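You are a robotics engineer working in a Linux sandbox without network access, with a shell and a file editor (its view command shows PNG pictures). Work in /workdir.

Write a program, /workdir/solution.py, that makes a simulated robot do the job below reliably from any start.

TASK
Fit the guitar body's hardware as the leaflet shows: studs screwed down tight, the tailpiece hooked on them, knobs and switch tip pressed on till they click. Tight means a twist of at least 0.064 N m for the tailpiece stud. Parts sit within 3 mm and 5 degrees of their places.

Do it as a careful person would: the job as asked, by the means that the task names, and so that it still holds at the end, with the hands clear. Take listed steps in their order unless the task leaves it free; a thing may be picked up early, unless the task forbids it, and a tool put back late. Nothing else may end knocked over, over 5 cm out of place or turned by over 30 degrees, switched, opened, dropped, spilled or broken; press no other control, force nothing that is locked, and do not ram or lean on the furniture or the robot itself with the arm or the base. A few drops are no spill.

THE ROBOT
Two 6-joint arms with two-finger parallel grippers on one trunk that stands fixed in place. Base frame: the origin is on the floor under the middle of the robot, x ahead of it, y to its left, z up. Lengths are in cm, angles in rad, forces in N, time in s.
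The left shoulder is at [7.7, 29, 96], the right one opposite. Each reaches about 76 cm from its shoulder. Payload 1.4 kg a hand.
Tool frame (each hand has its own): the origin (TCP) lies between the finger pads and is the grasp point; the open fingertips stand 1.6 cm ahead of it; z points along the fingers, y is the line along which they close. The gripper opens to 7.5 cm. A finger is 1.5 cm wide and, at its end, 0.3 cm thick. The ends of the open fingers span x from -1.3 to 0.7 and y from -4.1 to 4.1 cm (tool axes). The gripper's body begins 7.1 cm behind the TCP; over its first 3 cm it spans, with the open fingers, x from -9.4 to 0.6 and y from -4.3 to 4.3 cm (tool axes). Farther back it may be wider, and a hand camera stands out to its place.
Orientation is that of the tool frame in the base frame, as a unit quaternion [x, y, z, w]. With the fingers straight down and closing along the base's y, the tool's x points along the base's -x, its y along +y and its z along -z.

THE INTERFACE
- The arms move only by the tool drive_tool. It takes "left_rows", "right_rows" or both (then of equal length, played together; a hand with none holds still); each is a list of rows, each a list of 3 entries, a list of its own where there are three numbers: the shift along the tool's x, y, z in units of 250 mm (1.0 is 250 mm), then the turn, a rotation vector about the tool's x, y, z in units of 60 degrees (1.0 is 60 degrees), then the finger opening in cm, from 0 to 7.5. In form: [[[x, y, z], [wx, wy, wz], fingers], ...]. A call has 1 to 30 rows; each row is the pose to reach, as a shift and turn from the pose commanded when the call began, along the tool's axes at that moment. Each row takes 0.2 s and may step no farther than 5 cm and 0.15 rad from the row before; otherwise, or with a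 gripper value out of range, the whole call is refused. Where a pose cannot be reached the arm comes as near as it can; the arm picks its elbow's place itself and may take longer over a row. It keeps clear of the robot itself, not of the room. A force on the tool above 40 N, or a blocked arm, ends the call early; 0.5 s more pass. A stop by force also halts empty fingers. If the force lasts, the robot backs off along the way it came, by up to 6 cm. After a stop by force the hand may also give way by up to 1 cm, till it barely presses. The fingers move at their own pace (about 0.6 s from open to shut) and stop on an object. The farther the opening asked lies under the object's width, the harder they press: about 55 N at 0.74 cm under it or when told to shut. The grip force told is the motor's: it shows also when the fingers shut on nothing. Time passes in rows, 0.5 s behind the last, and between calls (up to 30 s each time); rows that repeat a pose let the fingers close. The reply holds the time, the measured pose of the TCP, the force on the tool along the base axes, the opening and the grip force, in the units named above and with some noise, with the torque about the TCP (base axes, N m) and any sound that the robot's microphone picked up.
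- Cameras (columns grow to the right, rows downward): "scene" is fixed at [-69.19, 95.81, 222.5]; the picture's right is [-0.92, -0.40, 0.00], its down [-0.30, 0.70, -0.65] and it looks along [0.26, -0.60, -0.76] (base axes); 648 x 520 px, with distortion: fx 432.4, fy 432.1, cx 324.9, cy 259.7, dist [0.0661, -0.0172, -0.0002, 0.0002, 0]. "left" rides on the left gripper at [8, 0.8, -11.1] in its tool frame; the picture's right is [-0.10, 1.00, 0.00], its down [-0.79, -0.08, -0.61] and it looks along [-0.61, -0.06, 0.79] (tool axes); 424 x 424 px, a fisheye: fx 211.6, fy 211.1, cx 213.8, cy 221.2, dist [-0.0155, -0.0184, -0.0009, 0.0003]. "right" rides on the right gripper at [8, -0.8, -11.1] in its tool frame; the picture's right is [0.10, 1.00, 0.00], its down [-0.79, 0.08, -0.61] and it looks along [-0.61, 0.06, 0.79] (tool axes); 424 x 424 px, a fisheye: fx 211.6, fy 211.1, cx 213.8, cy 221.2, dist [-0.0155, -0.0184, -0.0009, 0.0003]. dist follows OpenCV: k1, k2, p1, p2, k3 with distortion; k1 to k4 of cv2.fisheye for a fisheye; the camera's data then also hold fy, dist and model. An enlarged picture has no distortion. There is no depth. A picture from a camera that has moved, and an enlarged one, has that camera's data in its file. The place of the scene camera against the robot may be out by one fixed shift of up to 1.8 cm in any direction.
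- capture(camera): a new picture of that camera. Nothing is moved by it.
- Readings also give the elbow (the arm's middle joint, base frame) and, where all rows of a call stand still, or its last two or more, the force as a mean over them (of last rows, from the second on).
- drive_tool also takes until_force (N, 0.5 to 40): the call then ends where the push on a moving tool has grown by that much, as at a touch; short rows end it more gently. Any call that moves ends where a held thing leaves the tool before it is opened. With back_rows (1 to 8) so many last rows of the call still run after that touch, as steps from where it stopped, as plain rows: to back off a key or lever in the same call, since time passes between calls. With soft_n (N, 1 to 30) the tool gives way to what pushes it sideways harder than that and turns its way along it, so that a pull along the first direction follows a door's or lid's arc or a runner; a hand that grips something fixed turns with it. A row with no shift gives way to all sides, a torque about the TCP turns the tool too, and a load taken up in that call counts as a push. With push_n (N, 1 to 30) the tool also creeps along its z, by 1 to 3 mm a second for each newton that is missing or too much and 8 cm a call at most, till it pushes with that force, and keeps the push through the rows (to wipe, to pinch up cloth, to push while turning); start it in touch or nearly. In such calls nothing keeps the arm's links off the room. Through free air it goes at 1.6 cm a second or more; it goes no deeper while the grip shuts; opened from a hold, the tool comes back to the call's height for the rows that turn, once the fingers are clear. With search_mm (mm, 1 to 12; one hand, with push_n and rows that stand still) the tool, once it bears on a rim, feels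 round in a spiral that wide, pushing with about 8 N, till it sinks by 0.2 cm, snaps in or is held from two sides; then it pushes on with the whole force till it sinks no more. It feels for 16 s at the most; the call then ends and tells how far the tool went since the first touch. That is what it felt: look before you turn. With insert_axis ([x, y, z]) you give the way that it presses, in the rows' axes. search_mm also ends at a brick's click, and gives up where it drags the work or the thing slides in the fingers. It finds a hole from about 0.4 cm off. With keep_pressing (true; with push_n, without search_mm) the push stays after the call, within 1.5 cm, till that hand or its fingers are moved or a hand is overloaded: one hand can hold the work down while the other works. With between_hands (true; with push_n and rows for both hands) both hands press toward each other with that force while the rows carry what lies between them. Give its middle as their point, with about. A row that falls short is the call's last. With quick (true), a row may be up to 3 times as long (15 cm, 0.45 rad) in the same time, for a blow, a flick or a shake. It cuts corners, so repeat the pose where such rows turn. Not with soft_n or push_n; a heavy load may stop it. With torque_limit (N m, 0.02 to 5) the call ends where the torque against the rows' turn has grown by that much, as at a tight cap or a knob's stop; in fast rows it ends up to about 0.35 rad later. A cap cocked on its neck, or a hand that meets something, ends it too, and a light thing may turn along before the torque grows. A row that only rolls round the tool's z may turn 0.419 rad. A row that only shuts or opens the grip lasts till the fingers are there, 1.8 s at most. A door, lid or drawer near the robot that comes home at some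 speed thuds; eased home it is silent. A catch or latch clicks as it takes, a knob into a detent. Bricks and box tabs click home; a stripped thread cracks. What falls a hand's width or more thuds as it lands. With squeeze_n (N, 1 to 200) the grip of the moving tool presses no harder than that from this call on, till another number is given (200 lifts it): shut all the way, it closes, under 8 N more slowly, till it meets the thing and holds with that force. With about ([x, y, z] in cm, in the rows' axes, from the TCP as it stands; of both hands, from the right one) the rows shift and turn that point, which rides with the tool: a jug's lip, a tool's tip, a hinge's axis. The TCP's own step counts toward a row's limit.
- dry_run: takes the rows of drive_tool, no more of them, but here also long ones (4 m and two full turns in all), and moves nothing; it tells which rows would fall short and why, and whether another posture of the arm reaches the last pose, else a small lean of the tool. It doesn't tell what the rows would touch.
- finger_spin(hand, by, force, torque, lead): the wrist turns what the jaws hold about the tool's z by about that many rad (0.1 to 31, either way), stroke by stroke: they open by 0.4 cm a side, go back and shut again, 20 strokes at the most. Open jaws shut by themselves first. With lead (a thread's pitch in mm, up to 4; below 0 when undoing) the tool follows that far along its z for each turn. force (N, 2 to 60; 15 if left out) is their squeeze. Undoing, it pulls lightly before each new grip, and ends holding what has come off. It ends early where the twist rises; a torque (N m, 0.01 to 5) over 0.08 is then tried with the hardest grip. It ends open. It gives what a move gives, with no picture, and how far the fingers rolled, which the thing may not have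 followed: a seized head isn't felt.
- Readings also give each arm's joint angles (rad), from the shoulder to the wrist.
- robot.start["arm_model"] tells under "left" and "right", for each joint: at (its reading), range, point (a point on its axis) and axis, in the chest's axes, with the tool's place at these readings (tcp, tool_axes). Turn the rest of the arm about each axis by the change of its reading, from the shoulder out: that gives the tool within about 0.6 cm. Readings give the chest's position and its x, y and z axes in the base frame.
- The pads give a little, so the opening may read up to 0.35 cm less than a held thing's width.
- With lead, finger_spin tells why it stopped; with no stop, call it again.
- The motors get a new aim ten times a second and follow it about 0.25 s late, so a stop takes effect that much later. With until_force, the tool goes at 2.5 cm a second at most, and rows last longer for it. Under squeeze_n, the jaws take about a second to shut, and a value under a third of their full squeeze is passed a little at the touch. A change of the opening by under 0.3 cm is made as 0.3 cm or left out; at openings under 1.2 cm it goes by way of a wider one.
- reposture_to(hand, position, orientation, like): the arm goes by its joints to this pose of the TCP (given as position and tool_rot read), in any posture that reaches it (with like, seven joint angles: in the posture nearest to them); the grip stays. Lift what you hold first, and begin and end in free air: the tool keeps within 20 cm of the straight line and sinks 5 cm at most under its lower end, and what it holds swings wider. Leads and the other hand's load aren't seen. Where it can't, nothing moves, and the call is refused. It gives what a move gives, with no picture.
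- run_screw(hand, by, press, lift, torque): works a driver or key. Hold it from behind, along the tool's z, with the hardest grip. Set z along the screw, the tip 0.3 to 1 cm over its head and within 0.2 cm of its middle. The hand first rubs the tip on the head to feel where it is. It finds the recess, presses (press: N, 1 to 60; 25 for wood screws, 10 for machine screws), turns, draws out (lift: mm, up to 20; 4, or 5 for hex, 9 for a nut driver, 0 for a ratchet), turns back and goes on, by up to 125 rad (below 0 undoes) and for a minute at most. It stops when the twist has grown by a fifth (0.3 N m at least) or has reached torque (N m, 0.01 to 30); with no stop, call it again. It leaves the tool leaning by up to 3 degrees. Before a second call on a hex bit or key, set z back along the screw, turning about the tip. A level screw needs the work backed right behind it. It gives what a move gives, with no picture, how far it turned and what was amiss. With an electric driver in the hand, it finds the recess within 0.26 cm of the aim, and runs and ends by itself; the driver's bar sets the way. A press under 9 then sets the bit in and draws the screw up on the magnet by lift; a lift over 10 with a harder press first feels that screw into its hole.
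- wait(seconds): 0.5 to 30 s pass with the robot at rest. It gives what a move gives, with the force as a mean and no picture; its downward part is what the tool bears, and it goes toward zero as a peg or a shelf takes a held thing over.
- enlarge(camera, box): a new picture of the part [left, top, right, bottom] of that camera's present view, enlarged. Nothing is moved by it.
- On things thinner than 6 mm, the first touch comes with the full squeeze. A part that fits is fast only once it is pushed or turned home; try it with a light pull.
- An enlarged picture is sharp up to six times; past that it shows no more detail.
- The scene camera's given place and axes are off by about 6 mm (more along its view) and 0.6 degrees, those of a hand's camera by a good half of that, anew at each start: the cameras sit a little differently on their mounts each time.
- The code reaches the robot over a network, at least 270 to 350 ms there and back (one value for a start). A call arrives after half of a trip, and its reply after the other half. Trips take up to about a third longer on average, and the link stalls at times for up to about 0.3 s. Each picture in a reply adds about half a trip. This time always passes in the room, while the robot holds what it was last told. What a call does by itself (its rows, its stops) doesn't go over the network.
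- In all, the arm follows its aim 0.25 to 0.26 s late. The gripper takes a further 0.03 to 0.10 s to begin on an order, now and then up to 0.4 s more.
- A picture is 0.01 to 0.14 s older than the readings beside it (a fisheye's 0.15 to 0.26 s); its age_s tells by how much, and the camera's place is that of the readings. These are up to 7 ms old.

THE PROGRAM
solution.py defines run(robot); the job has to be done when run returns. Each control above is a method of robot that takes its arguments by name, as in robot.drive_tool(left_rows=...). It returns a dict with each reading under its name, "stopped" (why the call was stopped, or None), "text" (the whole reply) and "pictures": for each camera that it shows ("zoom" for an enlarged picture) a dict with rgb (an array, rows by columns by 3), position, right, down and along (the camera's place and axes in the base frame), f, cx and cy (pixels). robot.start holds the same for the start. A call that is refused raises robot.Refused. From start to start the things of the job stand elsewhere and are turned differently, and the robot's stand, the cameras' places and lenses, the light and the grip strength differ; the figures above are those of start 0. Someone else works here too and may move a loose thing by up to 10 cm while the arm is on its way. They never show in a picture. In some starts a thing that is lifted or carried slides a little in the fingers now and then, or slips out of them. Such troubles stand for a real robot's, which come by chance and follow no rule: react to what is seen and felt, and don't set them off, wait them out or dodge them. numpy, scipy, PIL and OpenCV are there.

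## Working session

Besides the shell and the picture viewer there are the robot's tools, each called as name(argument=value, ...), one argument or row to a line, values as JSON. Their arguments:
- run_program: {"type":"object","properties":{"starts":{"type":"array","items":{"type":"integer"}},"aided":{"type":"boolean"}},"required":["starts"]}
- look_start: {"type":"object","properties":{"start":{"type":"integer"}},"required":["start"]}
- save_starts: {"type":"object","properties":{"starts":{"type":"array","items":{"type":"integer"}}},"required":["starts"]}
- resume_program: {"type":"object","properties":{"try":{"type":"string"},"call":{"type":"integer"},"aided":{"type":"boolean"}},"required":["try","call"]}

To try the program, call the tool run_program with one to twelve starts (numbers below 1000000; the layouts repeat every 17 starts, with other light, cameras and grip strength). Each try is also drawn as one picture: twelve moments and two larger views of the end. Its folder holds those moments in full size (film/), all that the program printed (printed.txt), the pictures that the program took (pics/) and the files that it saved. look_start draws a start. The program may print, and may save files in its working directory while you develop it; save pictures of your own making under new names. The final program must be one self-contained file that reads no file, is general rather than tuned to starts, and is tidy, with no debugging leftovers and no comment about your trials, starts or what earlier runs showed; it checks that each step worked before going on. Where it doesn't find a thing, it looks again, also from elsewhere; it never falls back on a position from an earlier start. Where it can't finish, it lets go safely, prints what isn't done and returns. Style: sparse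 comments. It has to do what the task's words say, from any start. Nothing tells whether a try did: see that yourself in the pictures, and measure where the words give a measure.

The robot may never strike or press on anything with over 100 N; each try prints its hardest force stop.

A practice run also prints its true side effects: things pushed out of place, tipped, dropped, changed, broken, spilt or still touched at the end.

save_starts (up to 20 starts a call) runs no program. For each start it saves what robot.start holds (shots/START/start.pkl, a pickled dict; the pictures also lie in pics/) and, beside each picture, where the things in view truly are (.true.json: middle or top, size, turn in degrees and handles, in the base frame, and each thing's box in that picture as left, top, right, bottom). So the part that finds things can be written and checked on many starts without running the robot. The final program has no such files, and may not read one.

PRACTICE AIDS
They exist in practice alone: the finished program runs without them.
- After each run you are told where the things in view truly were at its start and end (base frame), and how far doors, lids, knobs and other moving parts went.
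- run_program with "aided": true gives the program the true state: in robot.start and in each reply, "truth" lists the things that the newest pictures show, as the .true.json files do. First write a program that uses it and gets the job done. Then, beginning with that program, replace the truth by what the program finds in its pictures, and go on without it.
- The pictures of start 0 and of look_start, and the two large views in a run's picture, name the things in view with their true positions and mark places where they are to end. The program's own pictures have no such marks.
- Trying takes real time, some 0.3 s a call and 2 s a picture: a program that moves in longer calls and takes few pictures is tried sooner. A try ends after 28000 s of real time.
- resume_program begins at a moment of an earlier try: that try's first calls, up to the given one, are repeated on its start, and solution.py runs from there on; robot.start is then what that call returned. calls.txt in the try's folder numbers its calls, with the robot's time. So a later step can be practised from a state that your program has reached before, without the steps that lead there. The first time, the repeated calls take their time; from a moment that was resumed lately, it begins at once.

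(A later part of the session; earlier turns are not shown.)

```bash
cd /workdir; cat src/h_parts.py src/i_relief.py src/j_bench.py
```

```text
# ---------------------------------------------------------------- the parts
# A part's frame has its origin in the middle of the end that goes down, and z up as fitted.

def tailpiece_shape():
    section = [(-0.85, 0), (0.85, 0), (0.85, 0.8), (0.36, 1.35), (-0.42, 1.35), (-0.85, 0.8)]
    ears = [block([side * x0, y0, 0.2], [side * x1, y1, 0.68]) for side in (-1, 1)
            for x0, x1, y0, y1 in ((3.28, 5.06, 0.29, 0.84), (3.28, 3.64, -0.84, 0.29), (4.56, 5.06, -0.84, 0.29))]
    creases = np.vstack([stroke([-3.28, y, z], [3.28, y, z], Z, 0.4) for y, z in section[3:5]])
    return Group(Placed(Prism(section, -3.28, 3.28), frame([Y, Z, X])), *ears, marks=creases)


def bridge_shape():
    holes = [shifted(ring(0.215, 0.87, 12), [x, 0]) for x in POSTS[:, 0]]
    return Group(Prism(rounded(8.77, 1.35, 0.674), 0, 0.87, 0.2), block([-2.95, -0.2, 0.87], [2.95, 0.2, 1.15], 9),
                 marks=np.vstack(holes + [loop(rounded(6.1, 1.0, 0), 0.87, 0.3)]))


class Part:
    """A kind of part, of which the job has `count`.

    It rests at some tilts, each with a step of the headings to try; its plainest edges then lie at about
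    the height `brow`. It is taken at the height `waist`, and may be set down at the tilts `lays`.
    """

    def __init__(self, name, count, shape, brow, rests, period=360, waist=0.0, squeeze=30, lays=(0,), contrast=1.0):
        self.name, self.count, self.shape, self.brow, self.contrast = name, count, shape, brow, contrast
        self.waist, self.squeeze, self.lays, self.round = waist, squeeze, lays, isinstance(shape, Lathe)
        self.middle, self.size = (shape.points.min(0) + shape.points.max(0)) / 2, np.ptp(shape.points, axis=0)
        self.rests = [turn(Z, np.arange(0, period, step)) @ turn(Y, tilt) for tilt, step in rests]
        self.spins = pose(R=turn(Z, np.arange(0, 360, 15 if self.round else period)))

    def resting(self, R, spot):
        """The pose with the middle over a spot of a level surface."""
        lowest = ((self.shape.points - self.middle) @ R[..., 2, :, None]).min(-2)
        return pose(spot - lowest * Z - R @ self.middle, R)

    def nearest(self, T, like):
        """The pose that looks the same as T and is turned most like another."""
        if self.round:
            return pose(T[:3, 3], swing(like[:3, 2], T[:3, 2]) @ like[:3, :3])
        return max(T @ self.spins, key=lambda U: U[:3, 0] @ like[:3, 0])

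    def centre(self, T):
        return apply(T, self.middle)

    def floor(self, T):
        return apply(T, self.shape.points)[:, 2].min()


PICKUP = Part('pickup', 2, Prism(rounded(8.64, 3.53, 0.65, 3), 0, 2.23, 0.25), 2.23, [(0, 5)], 180, 1.85, 25)
STUD = Part('stud', 2, Lathe([(0.29, 0), (0.385, 0.1), (0.385, 1.04), (0.648, 1.04), (0.648, 1.175), (0.38, 1.175),
                              (0.38, 1.86), (0.648, 1.86), (0.648, 2.175), (0.605, 2.22)],
                             [(0.29, 0), (0.648, 1.04), (0.648, 1.175), (0.648, 1.86), (0.648, 2.175), (0.605, 2.22)], 0.08),
            0.7, [(90, 10), (0, 360), (180, 360)], waist=1.6, lays=(90,), contrast=0.79)
TAILPIECE = Part('tailpiece', 1, tailpiece_shape(), 0.8, [(0, 4)], waist=0.5)
BRIDGE = Part('bridge', 1, bridge_shape(), 0.87, [(0, 4)], 180, waist=0.5)
KNOB = Part('knob', 3, Lathe([(1.25, 0), (1.185, 1.42), (1.055, 1.58)],
                             [(0.31, 0), (1.25, 0), (1.185, 1.42), (1.055, 1.58), (0.86, 1.585)]),
            1.4, [(0, 360), (180, 360), (92, 15), (37, 20)], waist=1.05, squeeze=35, lays=(0, 92, 180))
TIP = Part('switch tip', 1, Lathe([(0.363, 0), (0.484, 1.22), (0.444, 1.566), (0.2, 1.772)],
                                  [(0.363, 0), (0.191, 0), (0.444, 1.566), (0.2, 1.772)], 0.06),
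           0.45, [(84.5, 10), (96.5, 10), (0, 360)], waist=1.22, squeeze=25, lays=(84.5, 0))
KNOB_BOARD = Part('knob board', 1, Prism(rounded(12.5, 12.5, 0), 0, 1.03, 0.6), 1.03, [(0, 3)], 90)
PARTS_BOARD = Part('parts board', 1, Prism(rounded(27, 13, 0), 0, 1.58, 0.8), 1.58, [(0, 2)], 180)
BOARDS, LARGE, SMALL = (KNOB_BOARD, PARTS_BOARD), (PICKUP, TAILPIECE, BRIDGE), (STUD, KNOB, TIP)


def peaks(score, apart, count):
    """The cells of the highest summits of a map."""
    top = np.argwhere(score >= cv2.dilate(score, np.ones((2 * int(apart) + 1,) * 2)))
    return top[np.argsort(-score[tuple(top.T)])[:count]]


def edge_maps(colour, seen):
    """How plain an edge each pixel shows, for eight directions of its normal."""
    gx, gy = np.gradient(colour / 0.07, axis=(0, 1))
    a = np.arange(8) * np.pi / 8
    plain = np.array([np.minimum(norm(gx * c + gy * s, axis=2), 1) for c, s in zip(np.cos(a), np.sin(a))])
    maps = (plain - 0.6 * np.roll(plain, 4, 0)) * seen + 0.25 * (1 - seen)
    return [cv2.dilate(m.astype(np.float32), np.ones((2, 2))) for m in maps]


def likely_poses(part, shot, spot, radius, count):
    """Slides the part's outline over the picture near a spot of a surface; gives the best poses of each tilt."""
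    px, z = min(np.clip(45 / part.shape.span, 3.5, 18), 1.1 * shot.scale(spot)), spot[2] + part.brow
    slide, half = int(radius * px), int(0.75 * part.shape.span * px) + 2
    maps = edge_maps(*shot.plan(grid(spot - (slide + half) / px, spot + (slide + half + 0.5) / px, 1 / px, z)))
    best = []
    for rests in part.rests:
        found, kept = [], []
        for T in part.resting(rests, spot):
            samples = carried(T, part.shape.edges(apply(inv(T), shot.eye)))
            rays = np.array([samples[:, 0], samples[:, 0] + 0.01 * samples[:, 1]]) - shot.eye
            here, ahead = (shot.eye + rays * (z - shot.eye[2]) / rays[..., 2:] - spot)[..., :2] * px
            bins = np.round(np.arctan2(*((ahead - here) * [1, -1]).T) * 8 / np.pi).astype(int) % 8
            cells = np.unique(np.c_[np.clip(np.round(here + half + 0.5), 0, 2 * half).astype(int), bins], axis=0)
            score = sum(maps[k][i:i + 2 * slide + 1, j:j + 2 * slide + 1] for i, j, k in cells) / len(cells)
            found += [(score[i, j], pose([(i - slide) / px, (j - slide) / px, 0]) @ T)
                      for i, j in peaks(score, px, 1 + int(radius / 4))]
        for _, T in sorted(found, key=lambda f: -f[0]):
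            if len(kept) < count and all(norm(gap(T, U) * [1, 1, 1, 4, 4, 4]) > 1 for U in kept):
                kept.append(T)
        best += kept
    return best


def specks(shot, spot, radius, count):
    """Places that stand out from their surroundings in every direction, with how much they do."""
    P = grid(spot - radius - 2, spot + radius + 2, 0.12, spot[2] + 0.6)
    colour, seen = shot.plan(P)
    light = colour.mean(2)
    channels = np.dstack([light, -light, 2 * (colour[..., :2].mean(2) - colour[..., 2])])
    ends = np.round(15 + 15 * ring(1, 0, 24)[:, 0, :2]).astype(int).tolist()
    bars = [cv2.line(np.zeros((31, 31), np.uint8), ends[k], ends[k + 12], 1) for k in range(12)]
    rest = channels - np.max([cv2.morphologyEx(channels, cv2.MORPH_OPEN, bar & bar[::-1, ::-1]) for bar in bars], 0)
    score = cv2.GaussianBlur(np.clip(rest.max(2) - 0.02, 0, 0.3) * seen, (0, 0), 3.5) * (norm(P - spot, axis=2) < radius)
    return [(score[i, j], P[i, j]) for i, j in peaks(score, 10, count) if seen[i, j] > 0.5]


# ---------------------------------------------------------------- room to move

class Thing:
    """A part somewhere on the bench, or in a hand that holds it at the pose G."""

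    def __init__(self, part, T, score=0):
        self.part, self.score, self.arm, self.fitted = part, score, None, False
        self.G, self.taken, self.width, self.sound, self.T = None, None, 0, False, T
        self.clicked, self.failures, self.eyes, self.shunned = False, 0, [], []

    @property
    def T(self):
        return self.arm.tool @ self.G if self.arm else self.place

    @T.setter
    def T(self, T):
        self.place = T
        if self.arm:
            self.G = inv(self.arm.tool) @ T

    @property
    def centre(self):
        return self.part.centre(self.T)

    @property
    def points(self):
        return apply(self.T, self.part.shape.points)

    def near(self, point, margin):
        return norm(np.maximum(abs(apply(inv(self.T), point) - self.part.middle) - self.part.size / 2, 0)) < margin


class Relief:
    """A height map of the bench. The leaflet rises behind it, and other work may lie at its ends."""

    LOW, STEP = np.array([-40, -64]), 0.1

    def __init__(self, height, free=np.zeros(3)):
        self.height, self.free, self.maps = height, free, {}

    @classmethod
    def bare(cls, body):
        P = grid(cls.LOW, -cls.LOW, cls.STEP, 0)
        height = np.where(body.covers(P), 0, np.where((abs(P[..., :2]) < [16, 20]).all(-1), MAT, TABLE))
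        return cls(height.astype(np.float32))

    def plus(self, solids):
        other = Relief(self.height.copy(), self.free)
        for points in solids:
            for z in np.unique(np.ceil(points[:, 2] * 10 - 0.2) / 10):
                hull = cv2.convexHull(self.cell(points[points[:, 2] > z - 0.081])[:, ::-1].astype(np.int32))
                x, y, w, h = cv2.boundingRect(hull)
                part = other.height[y:y + h, x:x + w]
                mask = cv2.fillConvexPoly(np.zeros((h, w), np.uint8), hull - [x, y], 1) > 0
                part[mask] = np.maximum(part[mask], z)
        return other

    def cluttered(self, free):
        """With the unknown at the bench's ends, and the leaflet as near as it can be, given a free spot."""
        clutter = np.ones(self.height.shape, np.uint8)
        clutter[:, self.cell(np.array([0, -40]))[1]:self.cell(np.array([0, 42]))[1]] = 0
        cv2.circle(clutter, self.cell(free)[::-1].tolist(), round(6 / self.STEP), 0, -1)
        return Relief(np.where(clutter, np.maximum(self.height, TABLE + 3), self.height), free)

    def cell(self, P):
        return np.clip(np.round((P[..., :2] - self.LOW) / self.STEP).astype(int), 0, np.array(self.height.shape) - 1)

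    def at(self, P, within=0):
        """The greatest height within some cm of each point."""
        if within not in self.maps:
            n = 2 * round(within / self.STEP) + 1
            self.maps[within] = cv2.dilate(self.height, cv2.getStructuringElement(cv2.MORPH_ELLIPSE, (n, n)))
        i = self.cell(P)
        return self.maps[within][i[..., 0], i[..., 1]]

    def clearance(self, P, within):
        x, y = self.free[:2]
        foot = np.where(P[..., 1] * np.sign(y) > abs(y) - 5, max(18, x + 3.5), 18)
        leaflet = np.minimum(TABLE + 1.8 * (P[..., 0] + within - foot), 23)
        return P[..., 2] - np.maximum(self.at(P, within), leaflet)

    def hides(self, P, eye):
        points = P[..., None, :] + unit(eye - P)[..., None, :] * np.geomspace(0.1, 7, 14)[:, None]
        return (self.at(points) > points[..., 2] + 0.08).any(-1)


class Among:
    """A shape at about the pose T, without the edges that its surroundings hide."""

    def __init__(self, shape, T, relief):
        self.shape, self.T, self.relief = shape, T, relief

    def edges(self, eye):
        samples = self.shape.edges(eye)
        return samples[~self.relief.hides(apply(self.T, samples[:, 0]), apply(self.T, eye))]


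def pinch(value, least, enough):
    """A cost that is infinite under the least value, one at it and nothing from enough on."""
    return np.where(value < least, np.inf, np.clip((enough - value) / (enough - least), 0, 1) ** 2)


def facing(yaw, tilt, roll=0):
    """With a tilt below zero the fingers point along the heading yaw, above zero against it."""
    return turn(Z, yaw) @ turn(X, roll) @ turn(Y, tilt) @ DOWN


def spread(T, deviations):
    """A covariance in outer axes from deviations (cm, degrees) along the axes of a pose."""
    R = np.kron(np.eye(2), T[:3, :3])
    return R @ np.diag(np.r_[deviations[:3], np.radians(deviations[3:])] ** 2) @ R.T


class Bench:
    """Both arms, what they know of the bench, and how they get about over it."""

    def __init__(self, robot):
        self.robot, self.body, self.things = robot, Body(), []
        self.ground = Relief.bare(self.body)
        self.left, self.right = self.arms = [Arm(robot, side, pose([-42, 0, -78.4])) for side in ('left', 'right')]
        self.busy, self.blind = self.left, 0

    def other(self, arm):
        return self.right if arm is self.left else self.left

    def relief(self, but=None):
        solids = [shape.points + np.r_[at, 0] for at, shape in self.body.fittings]
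        for thing in self.things:
            if thing is not but and not thing.arm:
                solids += [apply(thing.T, solid.points) for solid in getattr(thing.part.shape, 'solids', [thing.part.shape])]
        return self.ground.plus(solids)

    def strain(self, arm, poses, opening, relief):
        """How awkward each tool pose is for an arm: infinite where the arm can't safely take it."""
        H, points = poses.reshape(-1, 4, 4), Fingers(0).points()
        opening, sides = np.broadcast_to(opening, poses.shape[:-2]).ravel(), (Fingers(1).points() - points)[:, 1:2]
        cost, q, down = np.full(len(H), np.inf), np.zeros((len(H), 6)), H[:, 2, 2] < -0.5
        q[down] = arm.cal.postures(H[down])
        room = np.minimum(arm.chain.room(q[down]), arm.chain.room(arm.cal.postures(raised(H[down], 2.5))) + 0.02)
        cost[down] = 2 * pinch(room, 0.06, 0.3)
        back = norm(points - 1.7 * Z, axis=1)
        tips = back < 5.5
        for i in np.array_split(np.flatnonzero(cost < np.inf), 1 + len(H) // 4000):
            P, camera = placed(H[i], points) + sides * (opening[i, None] * H[i, :3, 1])[:, None], H[i] @ arm.mount
            cost[i] += 9 * pinch(arm.chain.apart(q[i], Fingers(4).points()[::3]), 1.3, 5)
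            cost[i] += 2 * pinch((relief.clearance(P[:, ~tips], 0.7) / back[~tips]).min(1, initial=1), 0.03, 0.12)
            for within, price in ((0.1, np.inf), (0.2, 1.5), (0.4, 1), (0.7, 0.5)):
                cost[i] += np.where(relief.clearance(P[:, tips], within).min(1, initial=1) < 0.02, price, 0)
            C = unit(placed(inv(camera), self.body.rim[::6]))
            seen = (C[..., 2] > 0.62) & (C[..., 1] < 0.55 * abs(C[..., 0]) - 0.1)
            cost[i] += 1.5 * pinch(seen.mean(1), 0, 0.3)
        return cost.reshape(poses.shape[:-2])

    def travel(self, arm, T, margin=1.5):
        """Moves by the joints, lifted as far as it takes to pass over everything."""
        if arm.adrift:
            arm.anchor()
        goal, points = arm.cal.posture(T), Fingers(arm.width).points()
        if arm.held:
            points = np.vstack([points, apply(arm.held.G, arm.held.part.shape.points)])
        relief = self.relief().cluttered(max(T[:3, 3], arm.tool[:3, 3], key=lambda p: p[0]))
        n = int(max(norm(T[:3, 3] - arm.tool[:3, 3]) / 3, abs(goal - arm.q).max() / 0.1)) + 2
        path = np.linspace(arm.q, goal, n)
        poses = np.array([arm.cal.predict(q, 0)[0] for q in path])
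        lift = np.clip(margin - relief.clearance(placed(poses, points), 1.2).min(1), 0, 10)
        lift = np.maximum(lift, np.maximum(np.r_[lift[1:], 0], np.r_[0, lift[:-1]]))
        lift = np.minimum(np.maximum.accumulate(lift), np.maximum.accumulate(lift[::-1])[::-1])
        up, down = np.arange(0, lift[0] - 0.3, 2.5), np.arange(0, lift[-1] - 0.3, 2.5)[::-1]
        i = np.r_[np.zeros(len(up), int), np.arange(n), np.full(len(down), n - 1)]
        shift = np.outer(np.r_[up, lift, down], Z)
        for _ in range(4):
            way = path[i] + arm.cal.postures(pose(shift) @ poses[i]) - arm.cal.postures(poses[i])
            way = np.clip(way, arm.chain.range[:, 0] + [0.03, 0.03, 0.35, 0.03, 0.03, 0.03], arm.chain.range[:, 1] - 0.03)
            shift[:, 0] += np.maximum(3.3 - arm.chain.apart(way, points), 0)
        arm.follow(np.vstack([way[1:-1], goal]))

    def park(self, arm):
        q = arm.chain.postures(pose([25, 50 if arm is self.left else -50, 98], DOWN))
        if abs(q - arm.q).max() > 0.1:
            self.travel(arm, arm.cal.predict(q, 0)[0], 4)

    def use(self, arm):
        """Clears the way for an arm and, the first time, lets it find its bearings."""
        self.busy = arm
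        self.park(self.other(arm))
        if not arm.cal.sightings:
            self.calibrate(arm)

    def viewpoint(self, arm, point, distance, radius, avoid=()):
        """An easy pose that has the surroundings of a point in clear view, from another side than some eyes."""
        R = facing(*combinations(range(-180, 180, 15), range(-48, 31, 6), (-20, 0, 20)))
        relief, options = self.relief().cluttered(point), []
        around = apply(inv(arm.cal.stand), point + ring(radius, 0, 6)[:, 0])
        for price, back, off, aside in ((0, 1, 10, 0), (1, 1, 0, 25), (1, 1, 0, -25), (1.5, 1.35, 10, 0), (2, 1.35, 0, 25),
                                        (2, 1.35, 0, -25), (3.5, 1.8, 10, 0)):
            if all(cost > price + 3 for cost, _ in options):
                rays = R @ turn(Y, -off) @ turn(X, aside) @ Z
                eyes = point - back * distance * rays
                H = pose(eyes - R @ arm.mount[:3, 3], R)
                cost = price + self.strain(arm, raised(H, -1), arm.width, relief) + 4 * (1 + rays[:, 2])
                cost += 0.5 * abs(R[:, 2, 1]) + 0.1 * norm(arm.cal.postures(H) - arm.q, axis=1)
                cost += sum(4 * relief.hides(point + up * Z + 0 * rays, eyes) for up in (0.1, 0.5))
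                sights = np.linspace(around, apply(inv(arm.cal.stand), eyes)[:, None], 16)[2:]
                cost += 15 * (arm.chain.off_robot(sights).min(0) < 0.8).mean(1)
                cost += sum(4 * pinch(angle(-rays, eye - point), 0, 35) for eye in avoid)
                options.append((cost.min(), H[cost.argmin()]))
        cost, H = min(options, key=lambda o: o[0])
        if cost == np.inf:
            raise Trouble('a spot is out of sight')
        return H

    def view(self, arm, *targets):
        """The whole view and close-ups of (point, span), with their poses put right by the body."""
        shots = [arm.picture()] + [arm.picture(point, span) for point, span in targets]
        self.sight(arm, shots)
        return shots

    def sight(self, arm, shots):
        """Corrects the arm's calibration, and the pictures' poses, by the body's edges in them."""
        tool, doubt = arm.tool, arm.cal.doubt(arm.q, arm.way)
        corners = np.vstack([lever(np.array([x, y, 0]) - tool[:3, 3])[:2] for x in (-9, 9) for y in (-12, 12)])
        reach = 2.5 * np.sqrt(np.diag(corners @ doubt @ corners.T).max())
        masked, T = copy.deepcopy(shots), np.eye(4)
        for shot in masked:
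            for thing in self.things:
                shot.block(thing.points)
        if reach > 0.9:
            T = Fit(Skyline(self.body), T, masked[:1], doubt, np.geomspace(min(reach, 4), 0.4, 5), tool[:3, 3], Shot.teal).T
        fit = Fit(self.body, T, masked, doubt, np.geomspace(np.clip(reach, 0.3, 0.7), 0.08, 4), tool[:3, 3], mean=np.eye(4))
        note('sight', arm, fit, masked)
        if fit.support < 0.35:
            self.blind += len(fit.hits) > 100
            return False
        arm.cal.learn(arm.q, arm.way, inv(fit.T) @ tool, fit.info)
        self.blind = 0
        for shot in shots:
            shot.T = arm.camera
        return True

    def find_body(self, arm):
        side = 1 if arm is self.left else -1
        for x, y in ((37, 9), (31, 4), (43, 18), (26, -2), (30, 20)):
            q = arm.chain.postures(pose([x, y * side, 96], facing(5 - 40 * side, -4)))
            arm.follow(np.linspace(arm.q, q, 2 + int(abs(q - arm.q).max() / 0.08))[1:])
            shot = arm.picture()
            share, T = body_in(shot, self.body)
            if share > 0.3:
                arm.cal.restart(inv(T) @ arm.cal.base)
                if not self.other(arm).cal.sightings:
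                    self.other(arm).cal.restart(arm.cal.base)
                shot.T = arm.camera
                if self.sight(arm, [shot]):
                    return
        raise Trouble('the body is not in sight')

    def find_fingers(self, arm):
        """Finds where the camera truly sits on the hand."""
        tool = arm.tool
        shots = [arm.picture(apply(tool, [0, side * 3.9, 0.3]), 4.2, fingers=False) for side in (-1, 1)]
        fit = Fit(Fingers(arm.width), tool, shots, [0.5, 0.3, 0.6] + [0.005] * 3, np.geomspace(0.7, 0.03, 8),
                  arm.camera[:3, 3], lambda shot: -100 * np.log(shot.rgb[..., 1] + 10))
        note('fingers', arm, fit, shots)
        if fit.support > 0.5:
            arm.mount = inv(fit.T) @ tool @ arm.mount
            arm.cal.sightings = [(q, way, T @ inv(tool) @ fit.T, W) for q, way, T, W in arm.cal.sightings]
            arm.cal.learn(*arm.cal.sightings[-1])
        return fit.support > 0.5

    def calibrate(self, arm):
        if not arm.held:
            arm.jaws(7.5)
        self.find_body(arm)
        side, found = 1 if arm is self.left else -1, bool(arm.held)
        for p, yaw, tilt in (([-4, 2, 9], -40, -12), ([-6, 6 * side, 5], -70, -20), ([-3, 5 * side, 6], 10, -35),
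                             ([-9, 4 * side, 5], -20, 10), ([-8, 8 * side, 6], 30, -25)):
            H = pose(p, facing(yaw * side, tilt))
            if arm.chain.room(arm.cal.postures(H)) > 0.1 and arm.chain.apart(arm.cal.postures(H), Fingers(7.5).points()) > 4:
                self.travel(arm, H, 3)
                self.view(arm)
                found = found or self.find_fingers(arm)

    def reorient(self, arm):
        """Finds the body anew after it has been shifted; what lies beside it has stayed behind."""
        self.travel(arm, raised(arm.tool, 5))
        q, before = arm.q, arm.tool
        for each in self.arms:
            each.cal.restart(each.cal.base)
        self.calibrate(arm)
        for thing in self.things:
            if not thing.arm and thing.centre[2] < -1:
                thing.T = arm.cal.predict(q, 0)[0] @ inv(before) @ thing.T
```

```bash
cd /workdir; cat src/k_find.py src/l_plan.py; cat dev/hz.py dev/v.sh dev/cut.py dev/ed.py dev/q9.py dev/rp.py
```

```text
# ---------------------------------------------------------------- finding the parts

SPOTS = np.array([(x, y * side, z) for spots, z in ((((-11, 27), (5, 30), (20, 27)), TABLE),
                                                   (((-9, 41), (10, 41), (18, 11), (-16, 12)), TABLE), (((0, 8),), 0))
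                  for side in (1, -1) for x, y in spots])


def leans(T):
    return 12 < angle(T[:3, 2], Z) < 75


def looseness(T, shift, degrees, rise=0.03):
    """How far a resting part may be from its pose T; heights are known best on the body."""
    lean = 5 if leans(T) else 1
    return spread(np.eye(4), [shift, shift, rise if T[2, 3] > -0.5 else max(rise, 0.12), lean, lean, degrees])


def looks_like(part, T, shot):
    """Tells the small parts apart by their shades, taken against what lies round them."""
    hull = cv2.convexHull(np.round(shot.project(apply(T, part.shape.points))).astype(np.int32))
    mask, n = cv2.fillConvexPoly(np.zeros(shot.seen.shape, np.uint8), hull, 1), 2 * int(0.15 * shot.scale(part.centre(T))) + 1
    inner, near, far = [m * shot.seen > 0.5 for m in (cv2.erode(mask, np.ones((n, n))), cv2.dilate(mask, np.ones((n, n))),
                                                     cv2.dilate(mask, np.ones((4 * n, 4 * n))))]
    if min(inner.sum(), (far & ~near).sum()) < 8:
        return False
    light = np.log(shot.rgb.mean(2) + 20)
    dark, bright = np.percentile(light[inner], [12, 88]) - np.median(light[far & ~near])
    return {STUD: bright - dark > 0.4 and dark < -0.2, KNOB: dark < -0.35, TIP: dark > -0.2 and bright - dark < 0.45}[part]


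class Finder(Bench):
    def __init__(self, robot):
        super().__init__(robot)
        self.eyes, self.duds, self.lost = {}, [], 0

    def floor(self):
        """The surfaces that a part can rest on."""
        return self.ground.plus([thing.points for thing in self.things if thing.part in BOARDS])

    def refit(self, part, T, shots, prior, relief, reach=0.4):
        """Fits a part to pictures, with little trust in the distance that a small one's size suggests."""
        ray = np.r_[part.centre(T) - shots[0].eye, 0, 0, 0]
        prior = prior - (0.8 if part in LARGE else 0.975) * np.outer(ray, ray) / (ray @ inv(prior) @ ray)
        return Fit(Among(part.shape, T, relief), T, shots, prior, np.geomspace(reach, 0.05, 5), part.centre(T))

    def matches(self, part, shot, point, radius, count=4, but=None):
        """Resting poses of a part that would show near a point in a picture, the best fitting first."""
        floor, relief, guesses, found = self.floor(), self.relief(but), [], []
        railed = part in (TAILPIECE, BRIDGE)
        for z in (TABLE,) if part in BOARDS else (TABLE, TABLE + KNOB_BOARD.brow, TABLE + PARTS_BOARD.brow, 0):
            for top in (z, RAILS) if railed and z == TABLE + PARTS_BOARD.brow else (z,):
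                spot = shot.on_level(shot.project(point), top + part.brow) - part.brow * Z
                if (abs(floor.at(grid(spot - radius - 0.5, spot + radius + 0.5, 0.4, 0)) - z) < 0.25).any():
                    guesses += likely_poses(part, shot, spot, radius, count)
        for T in guesses:
            centre, z = part.centre(T), part.floor(T)
            under = floor.at(centre, 0.3)
            if abs(under - z) < 0.3:
                T = pose((shot.eye - centre) * (under - z) / (shot.eye - centre)[2]) @ T
            fit = self.refit(part, T, [shot], looseness(T, 0.3, 8), relief)
            points = apply(fit.T, (part.shape.points - part.middle) * [0.8, 0.8, 1] + part.middle)
            sunk = (floor.at(points) - points[:, 2]).max() > 0.3
            if leans(T):
                afloat = floor.at(centre, 1.5) < z + 0.3
            elif railed and abs(under - TABLE - PARTS_BOARD.brow) < 0.1:
                afloat = abs(z - RAILS) > 0.1
            else:
                afloat = z > under + 0.3
            taken = any(norm(part.centre(fit.T)[:2] - at) < 0.5 for at, _ in self.body.fittings)
            score = fit.all_round(shot) / part.contrast - 0.15 * sunk - 0.1 * afloat - 0.3 * taken
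            if score > 0.2:
                found.append((score - 0.17 * (part in SMALL and not looks_like(part, fit.T, shot)), fit.T))
        return sorted(found, key=lambda f: -f[0]) or [(0, np.eye(4))]

    def missing(self, part):
        return max(part.count - sum(thing.part is part and thing.score > 0.5 for thing in self.things), 0)

    def known(self, point):
        return (any(thing.near(point, 0.6) for thing in self.things if thing.part not in BOARDS)
                or any(norm(point[:2] - at) < 1.3 for at, _ in self.body.fittings))

    def nearer(self, point):
        return min(self.arms, key=lambda arm: norm((arm.cal.shoulder - point)[:2]) - 12 * (arm is self.busy))

    def leads(self, shot, spot):
        """Points of a whole view that are worth a close-up, with the parts that may lie there."""
        floor, levels = self.floor(), np.arange(0, TABLE - 0.1, -0.2)[:, None]
        for part in filter(self.missing, LARGE):
            for score, T in self.matches(part, shot, spot, 13, 3):
                if score > 0.36:
                    yield part.centre(T), (part,)
        for score, point in specks(shot, spot, 14, 14) if any(map(self.missing, SMALL)) else ():
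            line = shot.eye + (point - shot.eye) * (levels + 0.6 - shot.eye[2]) / (point - shot.eye)[2]
            point = line[np.argmax(floor.at(line) > levels[:, 0] - 0.1)]
            on_bench = -21.5 < point[0] < (32 if abs(point[1]) > 23 else 23) and -50 < point[1] < 38.6 + self.lost
            if score > 0.095 and on_bench and (point[2] < 0 or self.lost):
                yield point, SMALL

    def scan(self, spot):
        """Looks over the bench round a spot, from a new side if it has been seen before."""
        arm, eyes = self.nearer(spot), self.eyes.setdefault(tuple(spot), [])
        self.use(arm)
        self.travel(arm, self.viewpoint(arm, spot, 27, 7, eyes[-2:]))
        shot = self.view(arm)[0]
        eyes.append(shot.eye)
        for part in BOARDS:
            old = [thing for thing in self.things if thing.part is part]
            score, T = self.matches(part, shot, spot, 13, 4, *old)[0]
            if score > max([0.55] + [thing.score for thing in old]):
                self.things = [thing for thing in self.things if thing not in old] + [Thing(part, T, score)]
        for point, parts in self.leads(shot, spot):
            if self.known(point) or sum(norm(point - p) < 1 for p in self.duds) >= len(eyes):
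                continue
            close = arm.picture(point, 2.5 + 1.1 * max(part.shape.span for part in parts))
            score, T, part = max(((*self.matches(part, close, point, 1.4)[0], part) for part in parts), key=lambda m: m[0])
            note('lead', self, close, point, part, score, T)
            if score > 0.43 and not self.known(part.centre(T)):
                self.things.append(Thing(part, part.nearest(T, np.eye(4)), score))
            else:
                self.duds.append(point)

    def survey(self):
        """Looks over both sides of the bench, and farther round as long as parts are missing."""
        for spot in SPOTS[:6]:
            with suppress(Trouble):
                self.scan(spot)
        unseen = list(range(6, len(SPOTS) - 2))
        while unseen and any(map(self.missing, LARGE + SMALL)):
            fellows = [t.centre for t in self.things if t.part.count > 1 and self.missing(t.part)] or [self.busy.tool[:3, 3]]
            i = min(unseen, key=lambda i: norm(SPOTS[i] - fellows, axis=1).min() + 30 * (SPOTS[i, 1] * fellows[0][1] < 0))
            unseen.remove(i)
            with suppress(Trouble):
                self.scan(SPOTS[i])

    def find(self, part, near):
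        """A loose part of a kind; if none is known, it is sought all over the bench, first near a point."""
        order = norm(SPOTS - near, axis=1)
        for _ in range(2 * len(SPOTS)):
            loose = [thing for thing in self.things if thing.part is part and not thing.fitted]
            if loose:
                return min(loose, key=lambda t: t.centre[0] + 60 * t.failures - 100 * min(t.score, 0.55) - 100 * t.near(near, 1))
            spot = SPOTS[order.argmin()]
            order[order.argmin()] += 45
            with suppress(Trouble):
                self.scan(spot)
        raise Hopeless('no %s is to be seen' % part.name)

    def glance(self, thing):
        """The likeliest pose of a resting thing in a close view from a new side, with its score."""
        arm, part = self.nearer(thing.centre), thing.part
        self.use(arm)
        self.travel(arm, self.viewpoint(arm, thing.centre, 12 + part.shape.span * 0.6, 1, thing.eyes[-2:]))
        whole, close = self.view(arm, (thing.centre, 3 + 1.1 * part.shape.span))
        for board in self.things:
            if board.part in BOARDS and board.near(thing.centre, 5):
                fit = self.refit(board.part, board.T, [whole], looseness(board.T, 0.3, 1), self.relief(board), 0.8)
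                board.T = fit.T if fit.support > 0.55 else board.T
        fit = self.refit(part, thing.T, [close], spread(np.eye(4), [0.3, 0.3, 0.2, 6, 6, 8]), self.relief(thing), 0.6)
        stayed = fit.all_round(close) / part.contrast - (0.2 if part is TIP else 0.08), fit.T
        score, T = max(self.matches(part, close, thing.centre, 1.8, 7, thing)[0], stayed, key=lambda m: m[0])
        note('locate', self, thing, close, score, T)
        return score, T

    def locate(self, thing):
        """Looks at a resting thing until its pose is plain, and forgets it if it is not there."""
        score, T = self.glance(thing)
        for least in (0, 0.3):
            if least <= score < 0.5:
                thing.eyes.append(self.busy.camera[:3, 3])
                score, T = max((score, T), self.glance(thing), key=lambda m: m[0])
        if score < 0.36:
            self.forget(thing)
        thing.T, thing.score = thing.part.nearest(T, thing.T), max(score, thing.score)

    def forget(self, thing):
        self.lost, self.duds = 8, []
        self.things.remove(thing)
        raise Trouble('the %s is gone' % thing.part.name)
# ---------------------------------------------------------------- choosing holds

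def hand(point, R, depth):
    """Tool poses that have the pads on a point and the fingertips depth cm under it."""
    up = R[..., 2, 0]
    offset = R[..., 0] * np.interp(up, [-0.42, 0.42], [0.65, -0.75])[..., None] + 1.7 * R[..., 2]
    offset[..., 2] = 1.7 * R[..., 2, 2] + np.minimum(0.65 * up, -0.75 * up) + depth
    return pose(point - offset, R)


def holds(part, T, skews=range(0, 360, 15), rolls=(-20, -10, 0, 10, 20), spares=(1.8, 0.7), shifts=(0,)):
    """Ways to take a resting part: the tool's poses in the part's frame, the openings, the risks,
    and which holds are sound enough to fit the part with."""
    lying = part.round and abs(T[2, 2]) < 0.97
    skew, tilt, roll, spare, shift = combinations(skews, range(-51, 46, 3), rolls, spares, shifts)
    off = abs((skew + 90) % 180 - 90) * (lying or not part.round)
    ends = lying & (off > 50)
    point = np.where(ends[:, None], part.centre(T), apply(T, part.waist * Z))
    yaw, depth = heading(T[:3, 2 if lying else 0]) + skew, np.minimum(0.55, point[:, 2] - part.floor(T) - 0.12)
    K = inv(T) @ hand(point + shift[:, None] * level(yaw), facing(yaw, tilt, roll), np.where(shift, 0.3, depth))
    P = placed(inv(K), part.shape.all_edges(50 * Z)[::2, 0])
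    opening = 2 * np.where(abs(P[..., 0]) < 1.7, abs(P[..., 1]), 0).max(1) + spare
    risk = np.where(ends, 1.5 + (90 - off) / 10, off / 10) + (roll / 11) ** 2 + 0.7 * (spare < 1) + ((tilt + 10) / 55) ** 2
    keep = (opening < 7.5) & (lying | (off < 35)) & ~(ends & (abs(shift) > 0.4))
    return K[keep], opening[keep], (risk + 3 * abs(shift))[keep], ((off == 0) & (roll == 0) & (shift == 0))[keep]


def shunning(H, failed):
    """A cost for tool poses that are like some that have failed."""
    return sum(3 * pinch(np.hypot(angle(H[:, :3, 0], U[:3, 0]), 10 * norm(H[:, :3, 3] - U[:3, 3], axis=1)), 0, 45)
               for U in failed)


class Plan:
    """The easiest way to bring a thing to its goal, with rests on the body's top where one hold won't do."""

    def __init__(self, bench, thing, goal):
        self.bench, self.thing, self.part, self.relief = bench, thing, thing.part, bench.relief(thing)
        self.goals = goal @ (np.eye(4)[None] if self.part is BRIDGE else self.part.spins)
        self.rests = None

    def level(self, K):
        """Spins holds about a round part's axis, so that they come from above when it lies."""
        down = np.cross(K[:, :3, 1], Z)
        down *= np.sign((down * K[:, :3, 2]).sum(1))[:, None]
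        down = np.where(norm(down, axis=1)[:, None] > 0.2, down, K[:, :3, 2])
        return pose(R=turn(Z, -heading(down.T))) @ K if self.part.round else K

    def finish(self, arm, K):
        """The cost of each hold at each pose of the goal. The tip's lean shows only if it is held from above."""
        H = self.goals @ K[:, None]
        slant = 1 + H[..., 2, 2]
        cost = self.bench.strain(arm, H, self.part.size[1] + 0.9, self.relief) + 4 * slant
        return np.where((self.part is TIP) & (slant > 0.03), np.inf, cost)

    def set_down(self, arm, K):
        """The cost of each hold at each rest, with what follows from there."""
        if self.rests is None:
            self.weigh_rests()
        H = self.rests @ self.level(K)[:, None]
        drop = np.maximum(0.08 - (H[..., 2, :3] @ Fingers(2).points().T).min(-1) - H[..., 2, 3], 0)
        return self.bench.strain(arm, raised(H, drop), self.part.size[1] + 1.8, self.relief) + self.later[arm] + 3 * drop

    def weigh_rests(self):
        part, bench = self.part, self.bench
        spots = grid([-14, -14], [15, 20], 3.5, 0).reshape(-1, 3)
        spots = spots[(bench.body.flat(spots) > 2.6) & (self.relief.at(spots, 2.4) < 0.05)]
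        R = turn(Z, np.arange(0, 360, 20)) @ turn(Y, np.array(part.lays))[:, None, None]
        rests = part.resting(R, spots[:, None])
        P = placed(rests, part.shape.points)
        room = np.where((bench.body.flat(P) > 0.6).all(-1) & (self.relief.at(P, 0.7) < 0.05).all(-1), 0, np.inf)
        room += pinch(bench.body.flat(spots), 2, 4.5)[:, None]
        found = [holds(part, T, (0,) if part.round and abs(T[2, 2]) > 0.97 else (0, 180), (0,), (1.8,)) for T in rests[:, 0, 0]]
        K = self.level(np.concatenate([f[0] for f in found]))
        risk = np.concatenate([np.where(np.arange(len(found)) == k, f[2][:, None], np.inf) for k, f in enumerate(found)])
        there = [bench.strain(arm, rests @ K[:, None, None, None], part.size[1] + 1.8, self.relief) for arm in bench.arms]
        direct = [self.finish(arm, K).min(1) for arm in bench.arms]
        later = np.full((2,) + room.shape, np.inf)
        for _ in range(3):
            onward = np.minimum(direct, (there + later[:, None]).min((2, 3, 4)))
            value = (there + (onward[..., None] + risk)[..., None, None]).min(1)
            if part.round:
                value = np.where(abs(rests[..., 2, 2]) > 0.97, value.min(-1, keepdims=True), value)
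            later = 2.5 + room + np.minimum(value, value[::-1] + 1)
        best = np.argsort(later.min(0), axis=None)[:400]
        self.rests, self.later = rests.reshape(-1, 4, 4)[best], dict(zip(bench.arms, later.reshape(2, -1)[:, best]))

    def options(self, arm, **kinds):
        K, opening, risk, sound = holds(self.part, self.thing.T, **kinds)
        H, relief = self.thing.T @ K, self.bench.relief(self.thing).cluttered(self.thing.centre)
        cost = risk + self.bench.strain(arm, H, opening, relief) + 0.5 * (arm is not self.bench.busy)
        cost += shunning(H, self.thing.shunned)
        order = np.argsort(cost)[:(cost < np.inf).sum()]
        onward, i = np.full(len(K), np.inf), order[sound[order]]
        onward[i] = self.finish(arm, K[i]).min(1)
        if len(order) and (cost + onward).min() > cost.min() + 3.5:
            i = np.r_[order[:30], i[:400:5]]
            onward[i] = np.minimum(onward[i], self.set_down(arm, K[i]).min(1))
        return [(cost[i] + onward[i], arm, K[i], opening[i], sound[i]) for i in order if onward[i] < np.inf]

    def pick(self):
        """The arm, the hold and the opening to take the thing with, and whether that hold is sound."""
        options = [o for arm in self.bench.arms for o in self.options(arm)]
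        if all(o[0] > 9 for o in options):
            options += [o for arm in self.bench.arms
                        for o in self.options(arm, rolls=(-8, 0, 8), shifts=(-0.8, -0.55, -0.3, 0.3, 0.55, 0.8))]
        if not options:
            raise Trouble('no hold of the %s will do' % self.part.name)
        note('pick', self, *min(options, key=lambda o: o[0]))
        return min(options, key=lambda o: o[0])[1:]

    def place(self):
        """Where to put the held thing next, and whether that is its goal."""
        thing, K = self.thing, inv(self.thing.G)[None]
        direct = self.finish(thing.arm, K)[0] + (0 if thing.sound else np.inf)
        if direct.min() > 3.5:
            cost = self.set_down(thing.arm, K)[0]
            if cost.min() < direct.min():
                return self.rests[cost.argmin()] @ self.level(K)[0] @ thing.G, False
        if direct.min() == np.inf:
            thing.shunned.append(thing.taken)
            return thing.taken @ thing.G, False
        return self.goals[direct.argmin()], True
# ---- dev harness
import pickle, io, time, os, sys, traceback
np.set_printoptions(precision=3, suppress=True, linewidth=170)
LOG = []
class Tap:
    def __init__(s, robot, n=0):
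        s.robot, s.start, s.Refused, s.n = robot, robot.start, robot.Refused, n
        s.truth = {}; s.t = 0
    def __getattr__(s, name):
        def call(**kw):
            r = getattr(s.robot, name)(**kw); s.n += 1; LOG.append((name, kw, r)); s.t = r.get('t', s.t); s.r = r
            if 'truth' in r: s.truth = r['truth']
            extra = [l for l in r['text'].split('\n') if l and not l.startswith(('left_', 'right_', 'chest', 't:', 'left joints', 'right joints'))]
            if extra and name not in ('capture', 'enlarge'): print('   #%d' % s.n, ' | '.join(extra)[:300])
            return r
        return call
class Pk(pickle.Pickler):
    def persistent_id(s, o):
        if isinstance(o, Tap): return 'robot'
        if isinstance(o, type) and globals().get(o.__name__) is o and o.__module__ == Tap.__module__: return 'c' + o.__name__
        for k, v in SHARED.items():
            if o is v: return 'g' + k
SHARED = {k: v for k, v in globals().items() if isinstance(v, (Solid, Part))}
def dump(o, f):
    with open(f, 'wb') as h: Pk(h).dump(o)
def load(f, robot=None):
    class Un(pickle.Unpickler):
        def persistent_load(s, k): return robot if k == 'robot' else globals()[k[1:]]
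    return Un(open(f, 'rb')).load()
def checkpoint(b, name):
    dump((b.robot.n, b), name + '.ck'); print('checkpoint', name, 'call', b.robot.n, 't', b.robot.t)
def restore(robot, f):
    tap = Tap(robot); tap.n, b = load('/workdir/runs/' + f + '.ck', tap); b.body = Body(); return b
def draw(shot, items, sc=2, col=(255, 0, 255)):
    im = cv2.resize(shot.rgb[:, :, ::-1].astype(np.uint8), None, fx=sc, fy=sc, interpolation=cv2.INTER_CUBIC)
    m = cv2.resize(shot.seen, None, fx=sc, fy=sc) < .5; im[m] = im[m] * .8 + [40, 0, 0]
    for shape, T in items:
        P = apply(T, shape.edges(apply(inv(T), shot.eye))[:, 0])
        for u in shot.project(P):
            if np.abs(u).max() < 3000: cv2.circle(im, tuple(np.round(((u + .5) * sc - .5) * 16).astype(int)), 10, col, -1, cv2.LINE_AA, 4)
    return im
def mont(ims, cols, out='/workdir/dev/m.png', labels=None):
    ims = [i.copy() for i in ims]
    for k, i in enumerate(ims): cv2.putText(i, str(labels[k] if labels else k), (3, 14), 0, .45, (0, 255, 255), 1)
    h = max(i.shape[0] for i in ims); w = max(i.shape[1] for i in ims)
    ims = [np.pad(i, ((0, h - i.shape[0]), (0, w - i.shape[1]), (0, 0))) for i in ims]
    while len(ims) % cols: ims.append(np.zeros_like(ims[0]))
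    cv2.imwrite(out, np.vstack([np.hstack(ims[i:i + cols]) for i in range(0, len(ims), cols)]))
IMS = []
def show(label, shot, items=(), sc=1): IMS.append((label, draw(shot, items, sc)))
def deg(d): return np.r_[d[:3], np.degrees(d[3:])]
def guarded(f):
    def run(robot):
        out=sys.stdout; sys.stdout=open('log.txt','w',buffering=1)
        try: f(robot)
        except Exception: traceback.print_exc(file=sys.stdout)
        sys.stdout=out; L=open('log.txt').read().split('\n')
        print('\n'.join(l[:110] for l in L if l.startswith(('Trying','HOPE','undone','Trace')) or 'Error' in l or ('#' in l[:5] and 'heard: snap' not in l and 'left the' not in l))[-900:])
        for k in range(0, len(IMS), 20): mont([i[1] for i in IMS[k:k + 20]], 5 if len(IMS) > 12 else 4, 'show%d.png' % (k // 20), [i[0] for i in IMS[k:k + 20]])
        dump((robot.start, LOG), 'log.pkl'); dump(VIEWS, 'views.pkl')
    return run
def truth(b, name):
    return [t for t in b.robot.truth if t['name'].endswith(name) and 'centre' in t]

VIEWS = []
NOTES = {}
def note(kind, *a):
    if kind in NOTES: NOTES[kind](*a)
def _sight(arm, fit, shots):
    print('      sight %s %.2f n=%d' % (arm.side[0], fit.support, len(fit.hits)), np.round(deg(fit.x), 2))
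def _fingers(arm, fit, shots): print('      fingers %s %.2f' % (arm.side[0], fit.support), np.round(deg(fit.x), 2))
NOTES.update(sight=_sight, fingers=_fingers)
def body_at(tr):
    B = np.array([t['centre'] for t in tr if t['name'] == 'guitar body'][0]); B[2] = 78.4
    B[:2] = np.round((B[:2] - [4.5, 3]) / 5) * 5 + [4.5, 3]; B[1] += .05
    return B
#!/bin/bash
# v.sh run from-pattern lines
f=$(ls -d /workdir/runs/$1* | head -1)/log.txt
awk -v p="$2" 'f||$0~p{f=1;print}' $f | sed 's/  */ /g; s/\[ /[/g; s/ \]/]/g; s/true-est/te/; s/\b0\.\([0-9]\)/.\1/g' | uniq | head -${3:-60} | cut -c1-${4:-140}
# cut.py run first last : tiles of the show*.png by running number
import sys,glob,cv2,numpy as np
d=sorted(glob.glob('/workdir/runs/%s*'%sys.argv[1]))[0]; T=[]
for k in eval(sys.argv[2]):
    im=cv2.imread(d+'/show%d.png'%(k//20)); w=im.shape[1]//5; h=424; j=k%20
    t=im[j//5*h:j//5*h+h,j%5*w:j%5*w+w].copy(); cv2.putText(t,str(k),(3,410),0,.6,(0,255,255),1); T.append(cv2.resize(t,(330,330),interpolation=cv2.INTER_AREA))
c=min(len(T),5)
while len(T)%c: T.append(T[0]*0)
cv2.imwrite('/workdir/dev/m.png',np.vstack([np.hstack(T[i:i+c]) for i in range(0,len(T),c)]))
import glob
def sub(f,a,b):
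    f=glob.glob('/workdir/src/%s_*.py'%f)[0]
    s=open(f).read(); assert s.count(a)==1,(f,s.count(a),a); open(f,'w').write(s.replace(a,b))
def between(f,a,b,new):
    f=glob.glob('/workdir/src/%s_*.py'%f)[0]
    s=open(f).read(); assert s.count(a)==1,(f,s.count(a),a); i=s.index(a); j=s.index(b,i) if b else len(s); open(f,'w').write(s[:i]+new+s[j:])
from sc import *
for k in range(17):
    print(k, DB[k][0])
    print('   ', '; '.join('%s (%.1f,%.1f,%.2f) y%d t%d'%(t[0].replace('switch ','').replace(' board','B'),*t[1],t[2],t[3]) for t in truths(k) if t[0] in ('pickup','stud','knob','switch tip','knob board','parts board','tailpiece','bridge')))
print(set(t[0] for k in range(17) for t in truths(k)))
# replay a run offline from a checkpoint: replay(run, ck, notes)
import sys,glob,os,numpy as np
def replay(run,ck,setup=None,stop=None,off=0):
    d=sorted(glob.glob('/workdir/runs/%s*'%run))[0]; G={'__name__':'sol'}
    exec(compile(open(d+'/solution.py').read(),'sol','exec'),G)
    st,L=G['load'](d+'/log.pkl')
    class End(BaseException): pass
    class R:
        start=st; n=0
        class Refused(Exception): pass
        def __getattr__(s,name):
            def call(**kw):
                if s.n>=len(L) or (stop and s.n+off>=stop): raise End
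                n,k,r=L[s.n]; s.n+=1; assert n==name,(s.n,n,name); return r
            return call
    r=R(); G['checkpoint']=lambda *a:None
    if ck is None: b=G['boot'](r); k=0
    else: b=G['restore'](r,os.path.basename(d)+'/s%d'%ck); r.n=b.robot.n-off; k=ck
    if setup: setup(G,b)
    try: G['play'](b,k)
    except End: pass
    return G,b
```

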